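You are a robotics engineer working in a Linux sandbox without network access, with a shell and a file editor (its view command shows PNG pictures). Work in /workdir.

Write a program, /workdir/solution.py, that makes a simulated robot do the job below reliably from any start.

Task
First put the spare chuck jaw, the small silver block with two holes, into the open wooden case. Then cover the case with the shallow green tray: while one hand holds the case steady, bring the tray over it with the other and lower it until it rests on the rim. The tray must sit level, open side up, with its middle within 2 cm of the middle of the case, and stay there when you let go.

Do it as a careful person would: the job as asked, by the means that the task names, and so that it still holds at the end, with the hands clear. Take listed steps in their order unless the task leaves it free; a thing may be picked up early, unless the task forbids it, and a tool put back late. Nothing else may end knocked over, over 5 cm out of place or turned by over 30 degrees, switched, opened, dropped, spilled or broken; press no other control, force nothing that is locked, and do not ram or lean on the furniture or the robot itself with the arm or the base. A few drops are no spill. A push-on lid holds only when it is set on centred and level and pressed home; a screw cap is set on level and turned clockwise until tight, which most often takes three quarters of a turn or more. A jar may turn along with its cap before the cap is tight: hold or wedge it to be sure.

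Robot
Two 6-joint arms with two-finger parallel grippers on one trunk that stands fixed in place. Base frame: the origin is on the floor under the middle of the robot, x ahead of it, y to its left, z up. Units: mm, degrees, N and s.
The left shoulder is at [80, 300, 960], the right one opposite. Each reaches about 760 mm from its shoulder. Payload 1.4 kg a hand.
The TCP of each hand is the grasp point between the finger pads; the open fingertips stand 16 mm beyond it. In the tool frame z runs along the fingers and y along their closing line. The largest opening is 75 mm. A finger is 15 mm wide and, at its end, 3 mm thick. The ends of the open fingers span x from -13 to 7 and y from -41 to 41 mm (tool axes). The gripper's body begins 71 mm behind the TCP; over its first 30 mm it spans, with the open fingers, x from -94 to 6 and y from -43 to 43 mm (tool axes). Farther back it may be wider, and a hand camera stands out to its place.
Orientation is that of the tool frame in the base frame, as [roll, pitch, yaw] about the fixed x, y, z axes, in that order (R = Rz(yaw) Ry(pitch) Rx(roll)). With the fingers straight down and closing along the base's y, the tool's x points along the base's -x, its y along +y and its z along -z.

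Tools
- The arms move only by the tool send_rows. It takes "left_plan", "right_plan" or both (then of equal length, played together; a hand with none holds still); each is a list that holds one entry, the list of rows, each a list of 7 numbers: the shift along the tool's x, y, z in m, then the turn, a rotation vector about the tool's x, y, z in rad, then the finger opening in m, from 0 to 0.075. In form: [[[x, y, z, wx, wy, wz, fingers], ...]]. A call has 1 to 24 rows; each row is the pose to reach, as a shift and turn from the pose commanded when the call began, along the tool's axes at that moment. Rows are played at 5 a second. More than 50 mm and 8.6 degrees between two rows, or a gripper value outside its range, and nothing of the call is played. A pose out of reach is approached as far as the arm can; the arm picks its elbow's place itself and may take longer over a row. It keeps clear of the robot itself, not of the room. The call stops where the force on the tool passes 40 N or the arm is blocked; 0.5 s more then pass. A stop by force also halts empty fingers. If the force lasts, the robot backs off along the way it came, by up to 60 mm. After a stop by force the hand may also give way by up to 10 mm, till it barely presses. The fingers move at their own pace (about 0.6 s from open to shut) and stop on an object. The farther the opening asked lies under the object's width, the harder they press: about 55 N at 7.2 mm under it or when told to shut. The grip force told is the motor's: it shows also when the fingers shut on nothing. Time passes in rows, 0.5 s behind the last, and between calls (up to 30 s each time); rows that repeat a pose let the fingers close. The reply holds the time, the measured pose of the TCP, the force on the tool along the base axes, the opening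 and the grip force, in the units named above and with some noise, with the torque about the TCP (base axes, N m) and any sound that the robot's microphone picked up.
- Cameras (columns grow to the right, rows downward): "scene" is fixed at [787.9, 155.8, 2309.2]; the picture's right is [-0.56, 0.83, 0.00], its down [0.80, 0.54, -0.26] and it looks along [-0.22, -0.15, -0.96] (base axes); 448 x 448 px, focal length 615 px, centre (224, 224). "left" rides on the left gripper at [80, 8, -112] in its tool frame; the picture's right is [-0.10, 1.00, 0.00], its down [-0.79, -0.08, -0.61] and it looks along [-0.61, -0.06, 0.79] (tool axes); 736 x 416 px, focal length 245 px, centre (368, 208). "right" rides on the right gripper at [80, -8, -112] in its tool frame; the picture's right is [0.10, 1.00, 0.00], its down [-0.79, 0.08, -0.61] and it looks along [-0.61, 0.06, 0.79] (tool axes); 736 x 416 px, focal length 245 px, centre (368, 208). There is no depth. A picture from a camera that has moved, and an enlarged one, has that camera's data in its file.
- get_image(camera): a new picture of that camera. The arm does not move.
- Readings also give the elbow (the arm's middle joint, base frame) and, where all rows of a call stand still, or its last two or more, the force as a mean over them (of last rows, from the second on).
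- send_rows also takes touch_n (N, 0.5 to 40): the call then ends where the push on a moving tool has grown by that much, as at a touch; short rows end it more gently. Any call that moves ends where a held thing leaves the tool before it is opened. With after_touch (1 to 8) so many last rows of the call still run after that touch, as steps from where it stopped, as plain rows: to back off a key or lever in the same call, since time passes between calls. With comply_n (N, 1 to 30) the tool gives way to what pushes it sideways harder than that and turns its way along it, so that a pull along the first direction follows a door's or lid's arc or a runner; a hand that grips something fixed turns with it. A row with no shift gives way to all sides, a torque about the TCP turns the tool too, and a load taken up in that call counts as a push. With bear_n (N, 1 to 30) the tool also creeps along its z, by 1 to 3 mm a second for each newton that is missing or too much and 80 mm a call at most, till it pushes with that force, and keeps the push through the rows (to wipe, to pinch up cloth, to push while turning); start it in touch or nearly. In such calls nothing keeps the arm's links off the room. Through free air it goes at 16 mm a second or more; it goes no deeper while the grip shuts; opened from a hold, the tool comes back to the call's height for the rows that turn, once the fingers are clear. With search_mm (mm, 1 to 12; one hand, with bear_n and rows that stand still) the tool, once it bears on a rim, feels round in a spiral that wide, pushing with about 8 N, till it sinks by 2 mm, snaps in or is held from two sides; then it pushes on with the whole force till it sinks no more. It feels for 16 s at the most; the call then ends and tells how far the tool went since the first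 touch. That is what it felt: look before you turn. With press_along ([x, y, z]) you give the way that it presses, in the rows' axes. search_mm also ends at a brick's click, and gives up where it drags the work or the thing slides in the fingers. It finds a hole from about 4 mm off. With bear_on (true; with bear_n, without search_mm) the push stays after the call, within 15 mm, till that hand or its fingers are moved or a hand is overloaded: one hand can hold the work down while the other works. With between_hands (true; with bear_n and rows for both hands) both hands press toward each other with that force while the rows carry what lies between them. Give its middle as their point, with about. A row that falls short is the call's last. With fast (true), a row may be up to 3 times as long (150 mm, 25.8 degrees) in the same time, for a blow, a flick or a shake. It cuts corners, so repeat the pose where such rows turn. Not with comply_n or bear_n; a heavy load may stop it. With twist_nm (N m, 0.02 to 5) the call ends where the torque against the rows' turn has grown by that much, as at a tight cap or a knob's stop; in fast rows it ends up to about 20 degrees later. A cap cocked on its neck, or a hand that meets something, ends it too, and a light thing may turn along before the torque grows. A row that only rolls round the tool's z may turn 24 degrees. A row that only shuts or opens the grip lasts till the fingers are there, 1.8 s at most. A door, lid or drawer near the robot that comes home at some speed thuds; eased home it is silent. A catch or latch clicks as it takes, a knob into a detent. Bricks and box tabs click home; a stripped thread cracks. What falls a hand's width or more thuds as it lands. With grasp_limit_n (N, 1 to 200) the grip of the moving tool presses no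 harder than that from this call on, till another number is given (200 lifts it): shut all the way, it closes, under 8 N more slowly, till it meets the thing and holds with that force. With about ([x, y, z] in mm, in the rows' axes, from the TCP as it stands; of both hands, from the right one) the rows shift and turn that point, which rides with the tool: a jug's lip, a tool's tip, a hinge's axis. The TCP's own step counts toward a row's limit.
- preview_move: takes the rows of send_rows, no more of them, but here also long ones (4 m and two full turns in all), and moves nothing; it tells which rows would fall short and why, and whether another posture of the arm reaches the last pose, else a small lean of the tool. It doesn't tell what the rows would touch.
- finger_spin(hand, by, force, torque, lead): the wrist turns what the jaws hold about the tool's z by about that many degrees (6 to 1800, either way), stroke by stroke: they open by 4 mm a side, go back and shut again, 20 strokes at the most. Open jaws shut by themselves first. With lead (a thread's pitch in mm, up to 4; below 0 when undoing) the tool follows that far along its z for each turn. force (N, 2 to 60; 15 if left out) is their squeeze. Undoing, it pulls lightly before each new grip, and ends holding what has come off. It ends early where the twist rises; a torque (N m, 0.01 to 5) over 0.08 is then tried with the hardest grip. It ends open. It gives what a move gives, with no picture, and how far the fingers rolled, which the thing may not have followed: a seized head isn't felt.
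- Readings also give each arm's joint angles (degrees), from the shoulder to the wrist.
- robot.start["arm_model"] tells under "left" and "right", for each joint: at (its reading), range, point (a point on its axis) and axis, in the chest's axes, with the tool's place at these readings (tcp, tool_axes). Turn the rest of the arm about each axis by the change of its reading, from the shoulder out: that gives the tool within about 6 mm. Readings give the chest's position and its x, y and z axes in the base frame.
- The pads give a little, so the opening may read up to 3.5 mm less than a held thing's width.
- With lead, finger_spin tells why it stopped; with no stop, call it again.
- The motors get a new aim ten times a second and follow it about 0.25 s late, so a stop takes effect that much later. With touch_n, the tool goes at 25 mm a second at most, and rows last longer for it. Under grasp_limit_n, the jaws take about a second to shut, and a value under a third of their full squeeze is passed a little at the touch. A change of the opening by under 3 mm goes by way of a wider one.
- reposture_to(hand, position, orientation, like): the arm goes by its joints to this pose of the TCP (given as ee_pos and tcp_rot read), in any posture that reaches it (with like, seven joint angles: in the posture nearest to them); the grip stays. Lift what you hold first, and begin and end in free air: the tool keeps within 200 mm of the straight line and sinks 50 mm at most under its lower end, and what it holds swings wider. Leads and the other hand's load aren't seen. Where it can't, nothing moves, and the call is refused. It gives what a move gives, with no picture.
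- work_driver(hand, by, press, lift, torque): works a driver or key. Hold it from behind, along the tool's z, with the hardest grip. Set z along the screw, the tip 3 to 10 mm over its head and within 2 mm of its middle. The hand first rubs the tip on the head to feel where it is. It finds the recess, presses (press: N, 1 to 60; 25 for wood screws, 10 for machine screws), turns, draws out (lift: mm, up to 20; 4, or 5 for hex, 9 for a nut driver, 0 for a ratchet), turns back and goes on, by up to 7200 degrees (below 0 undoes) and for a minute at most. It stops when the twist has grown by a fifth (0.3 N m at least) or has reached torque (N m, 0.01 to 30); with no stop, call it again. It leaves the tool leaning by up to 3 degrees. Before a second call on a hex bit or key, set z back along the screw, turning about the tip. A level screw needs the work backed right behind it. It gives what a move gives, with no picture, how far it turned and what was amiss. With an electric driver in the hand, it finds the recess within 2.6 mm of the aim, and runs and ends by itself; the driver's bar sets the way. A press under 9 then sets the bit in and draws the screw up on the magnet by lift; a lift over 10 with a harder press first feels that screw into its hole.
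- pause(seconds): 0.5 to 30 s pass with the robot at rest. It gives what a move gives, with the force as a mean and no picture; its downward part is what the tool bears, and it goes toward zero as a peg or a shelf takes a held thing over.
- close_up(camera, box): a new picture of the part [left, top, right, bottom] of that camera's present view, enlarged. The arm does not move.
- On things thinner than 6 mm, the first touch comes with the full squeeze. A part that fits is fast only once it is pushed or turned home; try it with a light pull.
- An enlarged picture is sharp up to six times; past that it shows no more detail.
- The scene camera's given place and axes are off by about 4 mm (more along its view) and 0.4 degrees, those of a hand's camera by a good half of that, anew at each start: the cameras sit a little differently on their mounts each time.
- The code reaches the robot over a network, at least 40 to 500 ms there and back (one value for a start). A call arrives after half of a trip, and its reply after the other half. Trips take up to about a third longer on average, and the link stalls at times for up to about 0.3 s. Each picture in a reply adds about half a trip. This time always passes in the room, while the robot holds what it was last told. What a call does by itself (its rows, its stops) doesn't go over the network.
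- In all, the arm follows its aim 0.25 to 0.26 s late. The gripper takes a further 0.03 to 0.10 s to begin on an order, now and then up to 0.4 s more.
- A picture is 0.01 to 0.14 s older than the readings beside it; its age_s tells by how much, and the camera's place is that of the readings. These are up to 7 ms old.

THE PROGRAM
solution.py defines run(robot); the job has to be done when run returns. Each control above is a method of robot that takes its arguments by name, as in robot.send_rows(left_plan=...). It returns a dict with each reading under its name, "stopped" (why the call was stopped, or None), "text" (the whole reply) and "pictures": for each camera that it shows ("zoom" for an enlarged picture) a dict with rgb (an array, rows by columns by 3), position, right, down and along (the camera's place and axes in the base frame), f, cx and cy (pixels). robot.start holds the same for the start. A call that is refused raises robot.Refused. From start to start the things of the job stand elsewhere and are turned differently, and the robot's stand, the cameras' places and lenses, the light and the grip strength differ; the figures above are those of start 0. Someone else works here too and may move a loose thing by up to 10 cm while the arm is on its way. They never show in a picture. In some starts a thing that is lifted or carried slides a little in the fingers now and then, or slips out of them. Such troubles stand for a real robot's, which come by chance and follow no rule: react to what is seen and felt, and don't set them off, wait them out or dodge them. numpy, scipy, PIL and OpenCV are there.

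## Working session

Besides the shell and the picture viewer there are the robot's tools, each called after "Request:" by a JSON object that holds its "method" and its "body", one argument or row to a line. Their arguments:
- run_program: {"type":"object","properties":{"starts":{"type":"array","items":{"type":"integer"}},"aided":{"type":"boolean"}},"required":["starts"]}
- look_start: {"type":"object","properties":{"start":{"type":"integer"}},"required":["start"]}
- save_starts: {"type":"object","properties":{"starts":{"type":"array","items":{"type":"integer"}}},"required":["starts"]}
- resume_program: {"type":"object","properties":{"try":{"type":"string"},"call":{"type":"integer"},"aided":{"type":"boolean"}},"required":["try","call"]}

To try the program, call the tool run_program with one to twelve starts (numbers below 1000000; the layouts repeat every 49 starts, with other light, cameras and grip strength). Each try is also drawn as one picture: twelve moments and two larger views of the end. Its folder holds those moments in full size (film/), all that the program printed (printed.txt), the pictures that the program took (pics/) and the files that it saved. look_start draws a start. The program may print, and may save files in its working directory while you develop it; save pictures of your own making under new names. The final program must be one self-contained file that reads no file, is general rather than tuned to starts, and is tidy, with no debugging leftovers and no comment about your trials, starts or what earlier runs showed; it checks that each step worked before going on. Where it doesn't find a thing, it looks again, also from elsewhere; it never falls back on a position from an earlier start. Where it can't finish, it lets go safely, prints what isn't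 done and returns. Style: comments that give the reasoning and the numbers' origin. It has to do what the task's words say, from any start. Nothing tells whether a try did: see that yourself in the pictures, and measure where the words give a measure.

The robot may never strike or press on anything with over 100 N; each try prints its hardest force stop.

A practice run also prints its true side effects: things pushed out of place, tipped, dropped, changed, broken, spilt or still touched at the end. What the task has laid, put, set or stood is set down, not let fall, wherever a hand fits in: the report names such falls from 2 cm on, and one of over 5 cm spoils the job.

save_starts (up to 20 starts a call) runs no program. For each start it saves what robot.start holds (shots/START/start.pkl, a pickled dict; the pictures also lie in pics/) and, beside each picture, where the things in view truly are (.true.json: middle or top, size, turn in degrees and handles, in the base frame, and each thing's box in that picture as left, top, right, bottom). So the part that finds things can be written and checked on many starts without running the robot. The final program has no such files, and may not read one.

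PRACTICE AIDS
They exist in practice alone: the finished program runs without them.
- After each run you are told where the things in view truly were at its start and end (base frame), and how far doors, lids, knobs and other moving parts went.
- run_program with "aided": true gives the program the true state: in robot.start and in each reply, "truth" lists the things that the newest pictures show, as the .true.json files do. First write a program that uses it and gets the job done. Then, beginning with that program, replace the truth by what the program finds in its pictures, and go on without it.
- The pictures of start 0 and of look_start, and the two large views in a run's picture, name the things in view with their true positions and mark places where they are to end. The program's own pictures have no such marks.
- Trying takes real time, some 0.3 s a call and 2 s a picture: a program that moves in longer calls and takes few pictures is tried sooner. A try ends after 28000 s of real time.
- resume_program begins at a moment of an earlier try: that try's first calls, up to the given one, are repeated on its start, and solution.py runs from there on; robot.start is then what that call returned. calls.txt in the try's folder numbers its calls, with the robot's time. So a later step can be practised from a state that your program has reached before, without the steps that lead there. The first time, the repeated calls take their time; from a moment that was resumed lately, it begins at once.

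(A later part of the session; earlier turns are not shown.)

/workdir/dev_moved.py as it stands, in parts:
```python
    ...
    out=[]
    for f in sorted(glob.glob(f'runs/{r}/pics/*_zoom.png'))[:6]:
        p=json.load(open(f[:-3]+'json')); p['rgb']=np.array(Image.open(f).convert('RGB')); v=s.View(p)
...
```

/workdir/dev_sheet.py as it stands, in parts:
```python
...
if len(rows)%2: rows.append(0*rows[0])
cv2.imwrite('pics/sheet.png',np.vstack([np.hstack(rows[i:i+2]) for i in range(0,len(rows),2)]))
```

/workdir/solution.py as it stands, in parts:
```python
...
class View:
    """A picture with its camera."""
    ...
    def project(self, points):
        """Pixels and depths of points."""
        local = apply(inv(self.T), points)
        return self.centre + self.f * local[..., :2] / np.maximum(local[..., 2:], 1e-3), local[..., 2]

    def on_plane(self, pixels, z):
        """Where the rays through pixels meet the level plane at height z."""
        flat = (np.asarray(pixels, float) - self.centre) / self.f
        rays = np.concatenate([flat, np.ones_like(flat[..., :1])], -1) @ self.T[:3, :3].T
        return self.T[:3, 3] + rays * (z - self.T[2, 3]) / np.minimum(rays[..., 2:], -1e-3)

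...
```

Request:
{"method": "run_program", "body": {
  "starts": [2012,2013,2014,2015,2016,2017,2018,2019,2020,2021,2022,2023]
}}

```text
start 2012: the program ran to its end; ended at 236 s after 113 calls; force stops 0; side effects: none; picture: runs/042_start2012/film.png
truly, at the start (base frame, mm): soft chuck jaw middle [529.0, -252.0, 820.0], turned 121.0 degrees; small wooden case middle [379.0, -137.0, 849.0], turned 179.0 degrees; finished parts tray middle [392.0, 252.0, 822.0], turned -90.0 degrees; deburrer switch middle [548.0, -190.0, 842.0], turned to -40.0 degrees (shut -40.0, open 40.0); deburring cone middle [640.0, -190.0, 918.0], turned to 0.0 degrees (shut 0.0, open 360.0); gauge slide middle [588.0, 105.0, 845.0], slid to 0.0 (shut 0.0, open 56.0); parts scale tare button middle [564.0, 555.0, 819.0], slid to -0.0 (shut 0.0, open 2.0); chip brush middle [745.0, 380.0, 808.0], turned -92.0 degrees; parts scale middle [650.0, 610.0, 809.0], turned -90.0 degrees; sponge middle [730.0, -33.0, 816.0]
truly, at the end (base frame, mm): small wooden case middle [379.0, -137.0, 849.0], turned 179.0 degrees; finished parts tray middle [379.0, -142.0, 920.0], turned -125.0 degrees; chip conveyor key middle [228.0, -709.0, 1073.0], slid to -0.0 (shut 0.0, open 3.0); lamp key middle [251.0, -709.0, 1073.0], slid to -0.0 (shut 0.0, open 3.0); home key middle [205.0, -709.0, 1073.0], slid to -0.0 (shut 0.0, open 3.0); coolant key middle [273.0, -709.0, 1073.0], slid to -0.0 (shut 0.0, open 3.0); door key middle [296.0, -709.0, 1073.0], slid to -0.0 (shut 0.0, open 3.0); feed dial middle [152.0, -703.0, 1065.0], turned to 60.0 degrees (shut -60.0, open 60.0); chuck key middle [319.0, -709.0, 1073.0], slid to -0.0 (shut 0.0, open 3.0); panel key on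 its tie wire middle [210.0, -718.0, 1119.0], turned to 0.0 degrees (shut 0.0, open 6.0); mode switch middle [97.0, -704.0, 1065.0], turned to 40.0 degrees (shut -40.0, open 40.0); counter zero key middle [204.0, -727.0, 1166.0], slid to -0.0 (shut 0.0, open 3.0); spindle jog key middle [172.0, -727.0, 1166.0], slid to -0.0 (shut 0.0, open 3.0); reset key middle [140.0, -727.0, 1166.0], slid to -0.0 (shut 0.0, open 3.0); parts scale tare button middle [564.0, 555.0, 819.0], slid to -0.0 (shut 0.0, open 2.0)
truly, parts that move: deburrer switch turns from -40 (shut) to 40 (open) degrees: -40 at the start, -40 to -40 on the way, -40 at the end; deburring cone turns from 0 (shut) to 360 (open) degrees: 0 at the start, 0 to 0 on the way, 0 at the end; gauge slide slides from 0 (shut) to 56 (open) mm: 0 at the start, 0 to 0 on the way, 0 at the end; parts scale tare button slides from 0 (shut) to 2 (open) mm: -0 at the start, -0 to -0 on the way, -0 at the end; lamp key slides from 0 (shut) to 3 (open) mm: -0 at the start, -0 to -0 on the way, -0 at the end; coolant key slides from 0 (shut) to 3 (open) mm: -0 at the start, -0 to -0 on the way, -0 at the end; door key slides from 0 (shut) to 3 (open) mm: -0 at the start, -0 to -0 on the way, -0 at the end; feed dial turns from -60 (shut) to 60 (open) degrees: 60 at the start, 60 to 60 on the way, 60 at the end
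Done: the jaw is in the case and the tray rests on the rim, 5 mm from the middle.

start 2013: the program ran to its end; ended at 206 s after 117 calls; force stops 0; side effects: none; picture: runs/042_start2013/film.png
truly, at the start (base frame, mm): soft chuck jaw middle [411.0, -80.0, 820.0], turned 55.0 degrees; small wooden case middle [482.0, 130.0, 849.0], turned 172.0 degrees; finished parts tray middle [543.0, 495.0, 822.0], turned -90.0 degrees; deburrer switch middle [648.0, -190.0, 842.0], turned to -40.0 degrees (shut -40.0, open 40.0); gauge slide middle [688.0, 105.0, 845.0], slid to 0.0 (shut 0.0, open 56.0); deburring cone middle [740.0, -190.0, 918.0], turned to 0.0 degrees (shut 0.0, open 360.0); parts scale tare button middle [664.0, 555.0, 819.0], slid to -0.0 (shut 0.0, open 2.0)
truly, at the end (base frame, mm): soft chuck jaw middle [450.0, 138.0, 830.0], turned 157.0 degrees; small wooden case middle [483.0, 131.0, 849.0], turned 172.0 degrees; finished parts tray middle [483.0, 129.0, 920.0], turned 136.0 degrees; deburrer switch middle [648.0, -190.0, 842.0], turned to -40.0 degrees (shut -40.0, open 40.0)
truly, parts that move: deburrer switch turns from -40 (shut) to 40 (open) degrees: -40 at the start, -40 to -40 on the way, -40 at the end; gauge slide slides from 0 (shut) to 56 (open) mm: 0 at the start, 0 to 0 on the way, 0 at the end; deburring cone turns from 0 (shut) to 360 (open) degrees: 0 at the start, 0 to 0 on the way, 0 at the end; parts scale tare button slides from 0 (shut) to 2 (open) mm: -0 at the start, -0 to -0 on the way, -0 at the end; cycle start key slides from 0 (shut) to 3 (open) mm: -0 at the start, -0 to -0 on the way, -0 at the end; feed dial turns from -60 (shut) to 60 (open) degrees: 60 at the start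, 60 to 60 on the way, 60 at the end; home key slides from 0 (shut) to 3 (open) mm: -0 at the start, -0 to -0 on the way, -0 at the end; chip conveyor key slides from 0 (shut) to 3 (open) mm: -0 at the start, -0 to -0 on the way, -0 at the end
Done: the jaw is in the case and the tray rests on the rim, 1 mm from the middle.

start 2014: the program ran to its end; ended at 208 s after 111 calls; force stops 0; side effects: none; picture: runs/042_start2014/film.png
truly, at the start (base frame, mm): soft chuck jaw middle [531.0, -288.0, 820.0], turned -41.0 degrees; small wooden case middle [424.0, -108.0, 849.0], turned -176.0 degrees; finished parts tray middle [464.0, 244.0, 822.0], turned -90.0 degrees; parts scale tare button middle [614.0, 505.0, 819.0], slid to -0.0 (shut 0.0, open 2.0); gauge slide middle [638.0, 55.0, 845.0], slid to 0.0 (shut 0.0, open 56.0); chip brush middle [795.0, 330.0, 808.0], turned -92.0 degrees; parts scale middle [700.0, 560.0, 809.0], turned -90.0 degrees
truly, at the end (base frame, mm): small wooden case middle [424.0, -108.0, 849.0], turned -176.0 degrees; finished parts tray middle [428.0, -101.0, 920.0], turned -30.0 degrees; feed dial middle [202.0, -752.0, 1065.0], turned to 60.0 degrees (shut -60.0, open 60.0); home key middle [255.0, -759.0, 1073.0], slid to -0.0 (shut 0.0, open 3.0); chip conveyor key middle [278.0, -759.0, 1073.0], slid to -0.0 (shut 0.0, open 3.0); lamp key middle [301.0, -759.0, 1073.0], slid to -0.0 (shut 0.0, open 3.0); mode switch middle [147.0, -754.0, 1065.0], turned to 40.0 degrees (shut -40.0, open 40.0); coolant key middle [323.0, -759.0, 1073.0], slid to -0.0 (shut 0.0, open 3.0); panel key on its tie wire middle [260.0, -768.0, 1119.0], turned to 0.0 degrees (shut 0.0, open 6.0); counter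 zero key middle [254.0, -777.0, 1166.0], slid to -0.0 (shut 0.0, open 3.0); spindle jog key middle [222.0, -777.0, 1166.0], slid to -0.0 (shut 0.0, open 3.0); reset key middle [190.0, -777.0, 1166.0], slid to -0.0 (shut 0.0, open 3.0); cycle stop key middle [156.0, -777.0, 1166.0], slid to -0.0 (shut 0.0, open 3.0); parts scale tare button middle [614.0, 505.0, 819.0], slid to -0.0 (shut 0.0, open 2.0)
truly, parts that move: parts scale tare button slides from 0 (shut) to 2 (open) mm: -0 at the start, -0 to -0 on the way, -0 at the end; gauge slide slides from 0 (shut) to 56 (open) mm: 0 at the start, 0 to 0 on the way, 0 at the end; deburrer switch turns from -40 (shut) to 40 (open) degrees: -40 at the start, -40 to -40 on the way, -40 at the end; deburring cone turns from 0 (shut) to 360 (open) degrees: 0 at the start, 0 to 0 on the way, 0 at the end; chip conveyor key slides from 0 (shut) to 3 (open) mm: -0 at the start, -0 to -0 on the way, -0 at the end; lamp key slides from 0 (shut) to 3 (open) mm: -0 at the start, -0 to -0 on the way, -0 at the end; mode switch turns from -40 (shut) to 40 (open) degrees: 40 at the start, 40 to 40 on the way, 40 at the end; coolant key slides from 0 (shut) to 3 (open) mm: -0 at the start, -0 to -0 on the way, -0 at the end
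Done: the jaw is in the case and the tray rests on the rim, 8 mm from the middle.

start 2015: the program ran to its end; ended at 217 s after 116 calls; force stops 0; side effects: none; picture: runs/042_start2015/film.png
truly, at the start (base frame, mm): soft chuck jaw middle [497.0, -58.0, 820.0], turned 170.0 degrees; small wooden case middle [440.0, 113.0, 849.0], turned -180.0 degrees; finished parts tray middle [358.0, 517.0, 822.0], turned -90.0 degrees; deburrer switch middle [548.0, -190.0, 842.0], turned to -40.0 degrees (shut -40.0, open 40.0); gauge slide middle [588.0, 105.0, 845.0], slid to 0.0 (shut 0.0, open 56.0); parts scale tare button middle [564.0, 555.0, 819.0], slid to -0.0 (shut 0.0, open 2.0); chip brush middle [745.0, 380.0, 808.0], turned -92.0 degrees; sponge middle [730.0, 153.0, 816.0]; parts scale middle [650.0, 610.0, 809.0], turned -90.0 degrees
truly, at the end (base frame, mm): small wooden case middle [440.0, 113.0, 849.0], turned 180.0 degrees; finished parts tray middle [443.0, 111.0, 920.0], turned 120.0 degrees; door key middle [296.0, -709.0, 1073.0], slid to -0.0 (shut 0.0, open 3.0); coolant key middle [273.0, -709.0, 1073.0], slid to -0.0 (shut 0.0, open 3.0); chuck key middle [319.0, -709.0, 1073.0], slid to -0.0 (shut 0.0, open 3.0); lamp key middle [251.0, -709.0, 1073.0], slid to -0.0 (shut 0.0, open 3.0); chip conveyor key middle [228.0, -709.0, 1073.0], slid to -0.0 (shut 0.0, open 3.0); drives on key middle [358.0, -711.0, 1065.0], slid to -0.0 (shut 0.0, open 3.0); home key middle [205.0, -709.0, 1073.0], slid to -0.0 (shut 0.0, open 3.0); panel key on its tie wire middle [210.0, -718.0, 1119.0], turned to 0.0 degrees (shut 0.0, open 6.0); deburrer switch middle [548.0, -190.0, 842.0], turned to -40.0 degrees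 (shut -40.0, open 40.0); counter zero key middle [204.0, -727.0, 1166.0], slid to -0.0 (shut 0.0, open 3.0); way oil key middle [374.0, -730.0, 1176.0], slid to -0.0 (shut 0.0, open 3.0); parts scale tare button middle [564.0, 555.0, 819.0], slid to -0.0 (shut 0.0, open 2.0)
truly, parts that move: deburrer switch turns from -40 (shut) to 40 (open) degrees: -40 at the start, -40 to -40 on the way, -40 at the end; gauge slide slides from 0 (shut) to 56 (open) mm: 0 at the start, 0 to 0 on the way, 0 at the end; parts scale tare button slides from 0 (shut) to 2 (open) mm: -0 at the start, -0 to -0 on the way, -0 at the end; press ram slides from 0 (shut) to 40 (open) mm: -0 at the start, -0 to -0 on the way, -0 at the end; press lever turns from 0 (shut) to 70 (open) degrees: -0 at the start, -0 to -0 on the way, -0 at the end; door key slides from 0 (shut) to 3 (open) mm: -0 at the start, -0 to -0 on the way, -0 at the end; coolant key slides from 0 (shut) to 3 (open) mm: -0 at the start, -0 to -0 on the way, -0 at the end; chuck key slides from 0 (shut) to 3 (open) mm: -0 at the start, -0 to -0 on the way, -0 at the end
Done: the jaw is in the case and the tray rests on the rim, 3 mm from the middle.

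start 2016: the program ran to its end; ended at 205 s after 123 calls; force stops 0; side effects: none; picture: runs/042_start2016/film.png
truly, at the start (base frame, mm): soft chuck jaw middle [450.0, -242.0, 820.0], turned -12.0 degrees; small wooden case middle [433.0, 41.0, 849.0], turned 45.0 degrees; finished parts tray middle [450.0, 473.0, 822.0], turned -90.0 degrees; deburrer switch middle [598.0, -240.0, 842.0], turned to -40.0 degrees (shut -40.0, open 40.0); deburring cone middle [690.0, -240.0, 918.0], turned to 0.0 degrees (shut 0.0, open 360.0); parts scale tare button middle [614.0, 505.0, 819.0], slid to -0.0 (shut 0.0, open 2.0); gauge slide middle [638.0, 55.0, 845.0], slid to 0.0 (shut 0.0, open 56.0); parts scale middle [700.0, 560.0, 809.0], turned -90.0 degrees; chip brush middle [795.0, 330.0, 808.0], turned -92.0 degrees; sponge middle [780.0, 110.0, 816.0]
truly, at the end (base frame, mm): small wooden case middle [434.0, 41.0, 849.0], turned 45.0 degrees; finished parts tray middle [429.0, 41.0, 920.0], turned -169.0 degrees; deburrer switch middle [598.0, -240.0, 842.0], turned to -40.0 degrees (shut -40.0, open 40.0); door key middle [346.0, -759.0, 1073.0], slid to -0.0 (shut 0.0, open 3.0); chuck key middle [369.0, -759.0, 1073.0], slid to -0.0 (shut 0.0, open 3.0); drives on key middle [408.0, -761.0, 1065.0], slid to -0.0 (shut 0.0, open 3.0); deburring cone middle [690.0, -240.0, 918.0], turned to 0.0 degrees (shut 0.0, open 360.0); parts scale tare button middle [614.0, 505.0, 819.0], slid to -0.0 (shut 0.0, open 2.0); way oil key middle [424.0, -780.0, 1176.0], slid to -0.0 (shut 0.0, open 3.0)
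truly, parts that move: deburrer switch turns from -40 (shut) to 40 (open) degrees: -40 at the start, -40 to -40 on the way, -40 at the end; deburring cone turns from 0 (shut) to 360 (open) degrees: 0 at the start, 0 to 0 on the way, 0 at the end; parts scale tare button slides from 0 (shut) to 2 (open) mm: -0 at the start, -0 to -0 on the way, -0 at the end; gauge slide slides from 0 (shut) to 56 (open) mm: 0 at the start, 0 to 0 on the way, 0 at the end; door key slides from 0 (shut) to 3 (open) mm: -0 at the start, -0 to -0 on the way, -0 at the end; chuck key slides from 0 (shut) to 3 (open) mm: -0 at the start, -0 to -0 on the way, -0 at the end; drives on key slides from 0 (shut) to 3 (open) mm: -0 at the start, -0 to -0 on the way, -0 at the end; way oil key slides from 0 (shut) to 3 (open) mm: -0 at the start, -0 to -0 on the way, -0 at the end
Setback: the right hand does not see the jaw where it was.
Done: the jaw is in the case and the tray rests on the rim, 5 mm from the middle.

start 2017: the program ran to its end; ended at 189 s after 112 calls; force stops 0; side effects: none; picture: runs/042_start2017/film.png
truly, at the start (base frame, mm): soft chuck jaw middle [515.0, -276.0, 820.0], turned 27.0 degrees; small wooden case middle [454.0, 22.0, 849.0], turned 72.0 degrees; finished parts tray middle [371.0, 401.0, 822.0], turned -90.0 degrees; deburrer switch middle [598.0, -190.0, 842.0], turned to -40.0 degrees (shut -40.0, open 40.0); gauge slide middle [638.0, 105.0, 845.0], slid to 0.0 (shut 0.0, open 56.0); deburring cone middle [690.0, -190.0, 918.0], turned to 0.0 degrees (shut 0.0, open 360.0); parts scale tare button middle [614.0, 555.0, 819.0], slid to -0.0 (shut 0.0, open 2.0); chip brush middle [795.0, 380.0, 808.0], turned -92.0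 degrees; parts scale middle [700.0, 610.0, 809.0], turned -90.0 degrees; sponge middle [780.0, 79.0, 816.0]
truly, at the end (base frame, mm): small wooden case middle [453.0, 21.0, 849.0], turned 72.0 degrees; finished parts tray middle [455.0, 21.0, 920.0], turned 130.0 degrees; chip conveyor key middle [278.0, -709.0, 1073.0], slid to -0.0 (shut 0.0, open 3.0); lamp key middle [301.0, -709.0, 1073.0], slid to -0.0 (shut 0.0, open 3.0); home key middle [255.0, -709.0, 1073.0], slid to -0.0 (shut 0.0, open 3.0); coolant key middle [323.0, -709.0, 1073.0], slid to -0.0 (shut 0.0, open 3.0); feed dial middle [202.0, -703.0, 1065.0], turned to 60.0 degrees (shut -60.0, open 60.0); door key middle [346.0, -709.0, 1073.0], slid to -0.0 (shut 0.0, open 3.0); chuck key middle [369.0, -709.0, 1073.0], slid to -0.0 (shut 0.0, open 3.0); panel key on its tie wire middle [260.0, -718.0, 1119.0], turned to 0.0 degrees (shut 0.0, open 6.0); drives on key middle [408.0, -711.0, 1065.0], slid to -0.0 (shut 0.0, open 3.0); counter zero key middle [254.0, -727.0, 1166.0], slid to -0.0 (shut 0.0, open 3.0); spindle jog key middle [222.0, -727.0, 1166.0], slid to -0.0 (shut 0.0, open 3.0); reset key middle [190.0, -727.0, 1166.0], slid to -0.0 (shut 0.0, open 3.0); way oil key middle [424.0, -730.0, 1176.0], slid to -0.0 (shut 0.0, open 3.0); deburrer switch middle [598.0, -190.0, 842.0], turned to -40.0 degrees (shut -40.0, open 40.0)
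truly, parts that move: deburrer switch turns from -40 (shut) to 40 (open) degrees: -40 at the start, -40 to -40 on the way, -40 at the end; gauge slide slides from 0 (shut) to 56 (open) mm: 0 at the start, 0 to 0 on the way, 0 at the end; deburring cone turns from 0 (shut) to 360 (open) degrees: 0 at the start, 0 to 0 on the way, 0 at the end; parts scale tare button slides from 0 (shut) to 2 (open) mm: -0 at the start, -0 to -0 on the way, -0 at the end; coolant key slides from 0 (shut) to 3 (open) mm: -0 at the start, -0 to -0 on the way, -0 at the end; feed dial turns from -60 (shut) to 60 (open) degrees: 60 at the start, 60 to 60 on the way, 60 at the end; mode switch turns from -40 (shut) to 40 (open) degrees: 40 at the start, 40 to 40 on the way, 40 at the end; reset key slides from 0 (shut) to 3 (open) mm: -0 at the start, -0 to -0 on the way, -0 at the end
Done: the jaw is in the case and the tray rests on the rim, 1 mm from the middle.

start 2018: the program ran to its end; ended at 221 s after 117 calls; force stops 0; side effects: none; picture: runs/042_start2018/film.png
truly, at the start (base frame, mm): soft chuck jaw middle [507.0, -85.0, 820.0], turned 79.0 degrees; small wooden case middle [376.0, 103.0, 849.0], turned 13.0 degrees; finished parts tray middle [355.0, 490.0, 822.0], turned -90.0 degrees; deburrer switch middle [548.0, -140.0, 842.0], turned to -40.0 degrees (shut -40.0, open 40.0); gauge slide middle [588.0, 155.0, 845.0], slid to 0.0 (shut 0.0, open 56.0); deburring cone middle [640.0, -140.0, 918.0], turned to 0.0 degrees (shut 0.0, open 360.0); parts scale tare button middle [564.0, 605.0, 819.0], slid to -0.0 (shut 0.0, open 2.0); sponge middle [730.0, 185.0, 816.0]; chip brush middle [745.0, 430.0, 808.0], turned -92.0 degrees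; parts scale middle [650.0, 660.0, 809.0], turned -90.0 degrees
truly, at the end (base frame, mm): small wooden case middle [376.0, 103.0, 849.0], turned 13.0 degrees; finished parts tray middle [373.0, 105.0, 920.0], turned 162.0 degrees; door key middle [296.0, -659.0, 1073.0], slid to -0.0 (shut 0.0, open 3.0); coolant key middle [273.0, -659.0, 1073.0], slid to -0.0 (shut 0.0, open 3.0); chuck key middle [319.0, -659.0, 1073.0], slid to -0.0 (shut 0.0, open 3.0); drives on key middle [358.0, -661.0, 1065.0], slid to -0.0 (shut 0.0, open 3.0); way oil key middle [374.0, -680.0, 1176.0], slid to -0.0 (shut 0.0, open 3.0); deburrer switch middle [548.0, -140.0, 842.0], turned to -40.0 degrees (shut -40.0, open 40.0); deburring cone middle [640.0, -140.0, 918.0], turned to 0.0 degrees (shut 0.0, open 360.0)
truly, parts that move: deburrer switch turns from -40 (shut) to 40 (open) degrees: -40 at the start, -40 to -40 on the way, -40 at the end; gauge slide slides from 0 (shut) to 56 (open) mm: 0 at the start, 0 to 0 on the way, 0 at the end; deburring cone turns from 0 (shut) to 360 (open) degrees: 0 at the start, 0 to 0 on the way, 0 at the end; parts scale tare button slides from 0 (shut) to 2 (open) mm: -0 at the start, -0 to -0 on the way, -0 at the end; lamp key slides from 0 (shut) to 3 (open) mm: -0 at the start, -0 to -0 on the way, -0 at the end; door key slides from 0 (shut) to 3 (open) mm: -0 at the start, -0 to -0 on the way, -0 at the end; coolant key slides from 0 (shut) to 3 (open) mm: -0 at the start, -0 to -0 on the way, -0 at the end; chuck key slides from 0 (shut) to 3 (open) mm: -0 at the start, -0 to -0 on the way, -0 at the end
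Done: the jaw is in the case and the tray rests on the rim, 4 mm from the middle.

start 2019: the program ran to its end; ended at 198 s after 120 calls; force stops 0; side effects: none; picture: runs/042_start2019/film.png
truly, at the start (base frame, mm): soft chuck jaw middle [467.0, -201.0, 820.0], turned 52.0 degrees; small wooden case middle [467.0, -17.0, 849.0], turned -10.0 degrees; finished parts tray middle [423.0, 416.0, 822.0], turned -90.0 degrees; deburrer switch middle [598.0, -140.0, 842.0], turned to -40.0 degrees (shut -40.0, open 40.0); gauge slide middle [638.0, 155.0, 845.0], slid to 0.0 (shut 0.0, open 56.0); deburring cone middle [690.0, -140.0, 918.0], turned to 0.0 degrees (shut 0.0, open 360.0); parts scale tare button middle [614.0, 605.0, 819.0], slid to -0.0 (shut 0.0, open 2.0); chip brush middle [795.0, 430.0, 808.0], turned -92.0 degrees
truly, at the end (base frame, mm): small wooden case middle [414.0, 48.0, 849.0], turned -10.0 degrees; finished parts tray middle [411.0, 42.0, 920.0], turned -133.0 degrees; lamp key middle [301.0, -659.0, 1073.0], slid to -0.0 (shut 0.0, open 3.0); coolant key middle [323.0, -659.0, 1073.0], slid to -0.0 (shut 0.0, open 3.0); door key middle [346.0, -659.0, 1073.0], slid to -0.0 (shut 0.0, open 3.0); chuck key middle [369.0, -659.0, 1073.0], slid to -0.0 (shut 0.0, open 3.0); drives on key middle [408.0, -661.0, 1065.0], slid to -0.0 (shut 0.0, open 3.0); way oil key middle [424.0, -680.0, 1176.0], slid to -0.0 (shut 0.0, open 3.0); gauge slide middle [638.0, 155.0, 845.0], slid to 0.0 (shut 0.0, open 56.0); deburrer switch middle [598.0, -140.0, 842.0], turned to -40.0 degrees (shut -40.0, open 40.0)
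truly, parts that move: deburrer switch turns from -40 (shut) to 40 (open) degrees: -40 at the start, -40 to -40 on the way, -40 at the end; gauge slide slides from 0 (shut) to 56 (open) mm: 0 at the start, 0 to 0 on the way, 0 at the end; deburring cone turns from 0 (shut) to 360 (open) degrees: 0 at the start, 0 to 0 on the way, 0 at the end; parts scale tare button slides from 0 (shut) to 2 (open) mm: -0 at the start, -0 to -0 on the way, -0 at the end; lamp key slides from 0 (shut) to 3 (open) mm: -0 at the start, -0 to -0 on the way, -0 at the end; coolant key slides from 0 (shut) to 3 (open) mm: -0 at the start, -0 to -0 on the way, -0 at the end; door key slides from 0 (shut) to 3 (open) mm: -0 at the start, -0 to -0 on the way, -0 at the end; chuck key slides from 0 (shut) to 3 (open) mm: -0 at the start, -0 to -0 on the way, -0 at the end
Setback: the case has been moved.
Done: the jaw is in the case and the tray rests on the rim, 5 mm from the middle.

start 2020: the program ran to its end; ended at 225 s after 152 calls; force stops 0; side effects: none; picture: runs/042_start2020/film.png
truly, at the start (base frame, mm): soft chuck jaw middle [463.0, -354.0, 820.0], turned 37.0 degrees; small wooden case middle [507.0, -140.0, 849.0], turned 92.0 degrees; finished parts tray middle [462.0, 321.0, 822.0], turned -90.0 degrees; parts scale tare button middle [664.0, 405.0, 819.0], slid to -0.0 (shut 0.0, open 2.0); parts scale middle [750.0, 460.0, 809.0], turned -90.0 degrees; deburrer switch middle [648.0, -340.0, 842.0], turned to -40.0 degrees (shut -40.0, open 40.0)
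truly, at the end (base frame, mm): small wooden case middle [507.0, -140.0, 849.0], turned 92.0 degrees; finished parts tray middle [507.0, -136.0, 920.0], turned -36.0 degrees; feed dial middle [252.0, -852.0, 1065.0], turned to 60.0 degrees (shut -60.0, open 60.0); mode switch middle [197.0, -854.0, 1065.0], turned to 40.0 degrees (shut -40.0, open 40.0); home key middle [305.0, -859.0, 1073.0], slid to -0.0 (shut 0.0, open 3.0); chip conveyor key middle [328.0, -859.0, 1073.0], slid to -0.0 (shut 0.0, open 3.0); lamp key middle [351.0, -859.0, 1073.0], slid to -0.0 (shut 0.0, open 3.0); panel key on its tie wire middle [310.0, -868.0, 1119.0], turned to 0.0 degrees (shut 0.0, open 6.0); coolant key middle [373.0, -859.0, 1073.0], slid to -0.0 (shut 0.0, open 3.0); reset key middle [240.0, -877.0, 1166.0], slid to -0.0 (shut 0.0, open 3.0); cycle stop key middle [206.0, -877.0, 1166.0], slid to -0.0 (shut 0.0, open 3.0); spindle jog key middle [272.0, -877.0, 1166.0], slid to -0.0 (shut 0.0, open 3.0); cycle start key middle [172.0, -877.0, 1166.0], slid to -0.0 (shut 0.0, open 3.0); counter zero key middle [304.0, -877.0, 1166.0], slid to -0.0 (shut 0.0, open 3.0); parts scale tare button middle [664.0, 405.0, 819.0], slid to -0.0 (shut 0.0, open 2.0)
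truly, parts that move: parts scale tare button slides from 0 (shut) to 2 (open) mm: -0 at the start, -0 to -0 on the way, -0 at the end; deburrer switch turns from -40 (shut) to 40 (open) degrees: -40 at the start, -40 to -40 on the way, -40 at the end; gauge slide slides from 0 (shut) to 56 (open) mm: 0 at the start, 0 to 0 on the way, 0 at the end; deburring cone turns from 0 (shut) to 360 (open) degrees: 0 at the start, 0 to 0 on the way, 0 at the end; panel key on its tie wire turns from 0 (shut) to 6 (open) degrees: 0 at the start, 0 to 0 on the way, 0 at the end; feed dial turns from -60 (shut) to 60 (open) degrees: 60 at the start, 60 to 60 on the way, 60 at the end; home key slides from 0 (shut) to 3 (open) mm: -0 at the start, -0 to -0 on the way, -0 at the end; chip conveyor key slides from 0 (shut) to 3 (open) mm: -0 at the start, -0 to -0 on the way, -0 at the end
Done: the jaw is in the case and the tray rests on the rim, 5 mm from the middle.

start 2021: the program ran to its end; ended at 224 s after 128 calls; force stops 0; side effects: none; picture: runs/042_start2021/film.png
truly, at the start (base frame, mm): soft chuck jaw middle [363.0, -120.0, 820.0], turned -64.0 degrees; small wooden case middle [453.0, 120.0, 849.0], turned 81.0 degrees; finished parts tray middle [390.0, 431.0, 822.0], turned -90.0 degrees; deburrer switch middle [598.0, -190.0, 842.0], turned to -40.0 degrees (shut -40.0, open 40.0); gauge slide middle [638.0, 105.0, 845.0], slid to 0.0 (shut 0.0, open 56.0); deburring cone middle [690.0, -190.0, 918.0], turned to 0.0 degrees (shut 0.0, open 360.0); parts scale tare button middle [614.0, 555.0, 819.0], slid to -0.0 (shut 0.0, open 2.0); chip brush middle [795.0, 380.0, 808.0], turned -92.0 degrees; sponge middle [780.0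, 147.0, 816.0]; parts scale middle [700.0, 610.0, 809.0], turned -90.0 degrees
truly, at the end (base frame, mm): small wooden case middle [453.0, 120.0, 849.0], turned 81.0 degrees; finished parts tray middle [455.0, 112.0, 920.0], turned -133.0 degrees; lamp key middle [301.0, -709.0, 1073.0], slid to -0.0 (shut 0.0, open 3.0); coolant key middle [323.0, -709.0, 1073.0], slid to -0.0 (shut 0.0, open 3.0); door key middle [346.0, -709.0, 1073.0], slid to -0.0 (shut 0.0, open 3.0); chuck key middle [369.0, -709.0, 1073.0], slid to -0.0 (shut 0.0, open 3.0); drives on key middle [408.0, -711.0, 1065.0], slid to -0.0 (shut 0.0, open 3.0); way oil key middle [424.0, -730.0, 1176.0], slid to -0.0 (shut 0.0, open 3.0); deburrer switch middle [598.0, -190.0, 842.0], turned to -40.0 degrees (shut -40.0, open 40.0)
truly, parts that move: deburrer switch turns from -40 (shut) to 40 (open) degrees: -40 at the start, -40 to -40 on the way, -40 at the end; gauge slide slides from 0 (shut) to 56 (open) mm: 0 at the start, 0 to 0 on the way, 0 at the end; deburring cone turns from 0 (shut) to 360 (open) degrees: 0 at the start, 0 to 0 on the way, 0 at the end; parts scale tare button slides from 0 (shut) to 2 (open) mm: -0 at the start, -0 to -0 on the way, -0 at the end; drives on key slides from 0 (shut) to 3 (open) mm: -0 at the start, -0 to -0 on the way, -0 at the end; panel key on its tie wire turns from 0 (shut) to 6 (open) degrees: 0 at the start, 0 to 0 on the way, 0 at the end; lamp key slides from 0 (shut) to 3 (open) mm: -0 at the start, -0 to -0 on the way, -0 at the end; chip conveyor key slides from 0 (shut) to 3 (open) mm: -0 at the start, -0 to -0 on the way, -0 at the end
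Setback: the left hand does not see the jaw where it was.
Done: the jaw is in the case and the tray rests on the rim, 6 mm from the middle.

start 2022: the program ran to its end; ended at 208 s after 114 calls; force stops 0; side effects: none; picture: runs/042_start2022/film.png
truly, at the start (base frame, mm): soft chuck jaw middle [498.0, -241.0, 820.0], turned -115.0 degrees; small wooden case middle [518.0, -33.0, 849.0], turned 6.0 degrees; finished parts tray middle [487.0, 295.0, 822.0], turned -90.0 degrees; deburrer switch middle [648.0, -240.0, 842.0], turned to -40.0 degrees (shut -40.0, open 40.0); parts scale tare button middle [664.0, 505.0, 819.0], slid to -0.0 (shut 0.0, open 2.0); deburring cone middle [740.0, -240.0, 918.0], turned to 0.0 degrees (shut 0.0, open 360.0); gauge slide middle [688.0, 55.0, 845.0], slid to 0.0 (shut 0.0, open 56.0); parts scale middle [750.0, 560.0, 809.0], turned -90.0 degrees
truly, at the end (base frame, mm): soft chuck jaw middle [504.0, -34.0, 830.0], turned -173.0 degrees; small wooden case middle [518.0, -33.0, 849.0], turned 6.0 degrees; finished parts tray middle [521.0, -31.0, 920.0], turned 155.0 degrees; home key middle [305.0, -759.0, 1073.0], slid to -0.0 (shut 0.0, open 3.0); chip conveyor key middle [328.0, -759.0, 1073.0], slid to -0.0 (shut 0.0, open 3.0); lamp key middle [351.0, -759.0, 1073.0], slid to -0.0 (shut 0.0, open 3.0); coolant key middle [373.0, -759.0, 1073.0], slid to -0.0 (shut 0.0, open 3.0); door key middle [396.0, -759.0, 1073.0], slid to -0.0 (shut 0.0, open 3.0); chuck key middle [419.0, -759.0, 1073.0], slid to -0.0 (shut 0.0, open 3.0); drives on key middle [458.0, -761.0, 1065.0], slid to -0.0 (shut 0.0, open 3.0); deburrer switch middle [648.0, -240.0, 842.0], turned to -40.0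 degrees (shut -40.0, open 40.0)
truly, parts that move: deburrer switch turns from -40 (shut) to 40 (open) degrees: -40 at the start, -40 to -40 on the way, -40 at the end; parts scale tare button slides from 0 (shut) to 2 (open) mm: -0 at the start, -0 to -0 on the way, -0 at the end; deburring cone turns from 0 (shut) to 360 (open) degrees: 0 at the start, 0 to 0 on the way, 0 at the end; gauge slide slides from 0 (shut) to 56 (open) mm: 0 at the start, 0 to 0 on the way, 0 at the end; home key slides from 0 (shut) to 3 (open) mm: -0 at the start, -0 to -0 on the way, -0 at the end; chip conveyor key slides from 0 (shut) to 3 (open) mm: -0 at the start, -0 to -0 on the way, -0 at the end; lamp key slides from 0 (shut) to 3 (open) mm: -0 at the start, -0 to -0 on the way, -0 at the end; coolant key slides from 0 (shut) to 3 (open) mm: -0 at the start, -0 to -0 on the way, -0 at the end
Done: the jaw is in the case and the tray rests on the rim, 3 mm from the middle.

start 2023: the program ran to its end; ended at 200 s after 114 calls; force stops 0; side effects: none; picture: runs/042_start2023/film.png
truly, at the start (base frame, mm): soft chuck jaw middle [393.0, -323.0, 820.0], turned 84.0 degrees; small wooden case middle [454.0, -35.0, 849.0], turned 161.0 degrees; finished parts tray middle [387.0, 372.0, 822.0], turned -90.0 degrees; deburrer switch middle [548.0, -140.0, 842.0], turned to -40.0 degrees (shut -40.0, open 40.0); gauge slide middle [588.0, 155.0, 845.0], slid to 0.0 (shut 0.0, open 56.0); deburring cone middle [640.0, -140.0, 918.0], turned to 0.0 degrees (shut 0.0, open 360.0); parts scale tare button middle [564.0, 605.0, 819.0], slid to -0.0 (shut 0.0, open 2.0); chip brush middle [745.0, 430.0, 808.0], turned -92.0 degrees; sponge middle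 [730.0, 22.0, 816.0]; parts scale middle [650.0, 660.0, 809.0], turned -90.0 degrees
truly, at the end (base frame, mm): small wooden case middle [454.0, -35.0, 849.0], turned 162.0 degrees; finished parts tray middle [455.0, -37.0, 920.0], turned -149.0 degrees; door key middle [296.0, -659.0, 1073.0], slid to -0.0 (shut 0.0, open 3.0); chuck key middle [319.0, -659.0, 1073.0], slid to -0.0 (shut 0.0, open 3.0); drives on key middle [358.0, -661.0, 1065.0], slid to -0.0 (shut 0.0, open 3.0); way oil key middle [374.0, -680.0, 1176.0], slid to -0.0 (shut 0.0, open 3.0); deburrer switch middle [548.0, -140.0, 842.0], turned to -40.0 degrees (shut -40.0, open 40.0); deburring cone middle [640.0, -140.0, 918.0], turned to 0.0 degrees (shut 0.0, open 360.0)
truly, parts that move: deburrer switch turns from -40 (shut) to 40 (open) degrees: -40 at the start, -40 to -40 on the way, -40 at the end; gauge slide slides from 0 (shut) to 56 (open) mm: 0 at the start, 0 to 0 on the way, 0 at the end; deburring cone turns from 0 (shut) to 360 (open) degrees: 0 at the start, 0 to 0 on the way, 0 at the end; parts scale tare button slides from 0 (shut) to 2 (open) mm: -0 at the start, -0 to -0 on the way, -0 at the end; cycle start key slides from 0 (shut) to 3 (open) mm: -0 at the start, -0 to -0 on the way, -0 at the end; lamp key slides from 0 (shut) to 3 (open) mm: -0 at the start, -0 to -0 on the way, -0 at the end; chip conveyor key slides from 0 (shut) to 3 (open) mm: -0 at the start, -0 to -0 on the way, -0 at the end; drives on key slides from 0 (shut) to 3 (open) mm: -0 at the start, -0 to -0 on the way, -0 at the end
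Done: the jaw is in the case and the tray rests on the rim, 1 mm from the middle.
```

```bash
cd /workdir; cat > dev_sheet2.py <<'E'
"""per run: the case in the program's last scene picture before the tray is taken, and the last zoom while the tray is held on the rim"""
import sys,glob,json,cv2,numpy as np,importlib.util
sp=importlib.util.spec_from_file_location('s','runs/042_start2012/solution.py'); s=importlib.util.module_from_spec(sp); sp.loader.exec_module(s)
tiles=[]
def load(f):
    p=json.load(open(f[:-3]+'json')); p['rgb']=cv2.imread(f)[...,::-1]; return s.View(p)
for r in sys.argv[1:]:
    scenes=sorted(glob.glob(f'runs/{r}/pics/*_scene.png')); zooms=sorted(glob.glob(f'runs/{r}/pics/*_zoom.png'))
    last=scenes[-1]; n=int(last.split('/')[-1][:3])
    held=[z for z in zooms if int(z.split('/')[-1][:3])<n][-1]; hn=int(held.split('/')[-1][:3])
    before=[z for z in scenes if int(z.split('/')[-1][:3])<hn][-1]
    end=load(zooms[-1]); mid=end.on_plane(end.size/2,920); v=load(before); c=v.project(mid-[0,0,60])[0]; half=int(190*v.f/v.project(mid)[1])
    crop=cv2.getRectSubPix(cv2.imread(before),(2*half,2*half),tuple(map(float,c)))
    ims=[cv2.resize(i,(200,200),interpolation=cv2.INTER_CUBIC) for i in (crop,cv2.imread(held))]
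    cv2.putText(ims[0],r[9:],(4,18),0,0.6,(0,0,255),2); tiles.append(np.hstack(ims))
while len(tiles)%3: tiles.append(0*tiles[0])
cv2.imwrite('pics/sheet.png',np.vstack([np.hstack(tiles[i:i+3]) for i in range(0,len(tiles),3)]))
E
python3 dev_sheet2.py $(ls runs | grep ^042)
```

```text
(no output)
```

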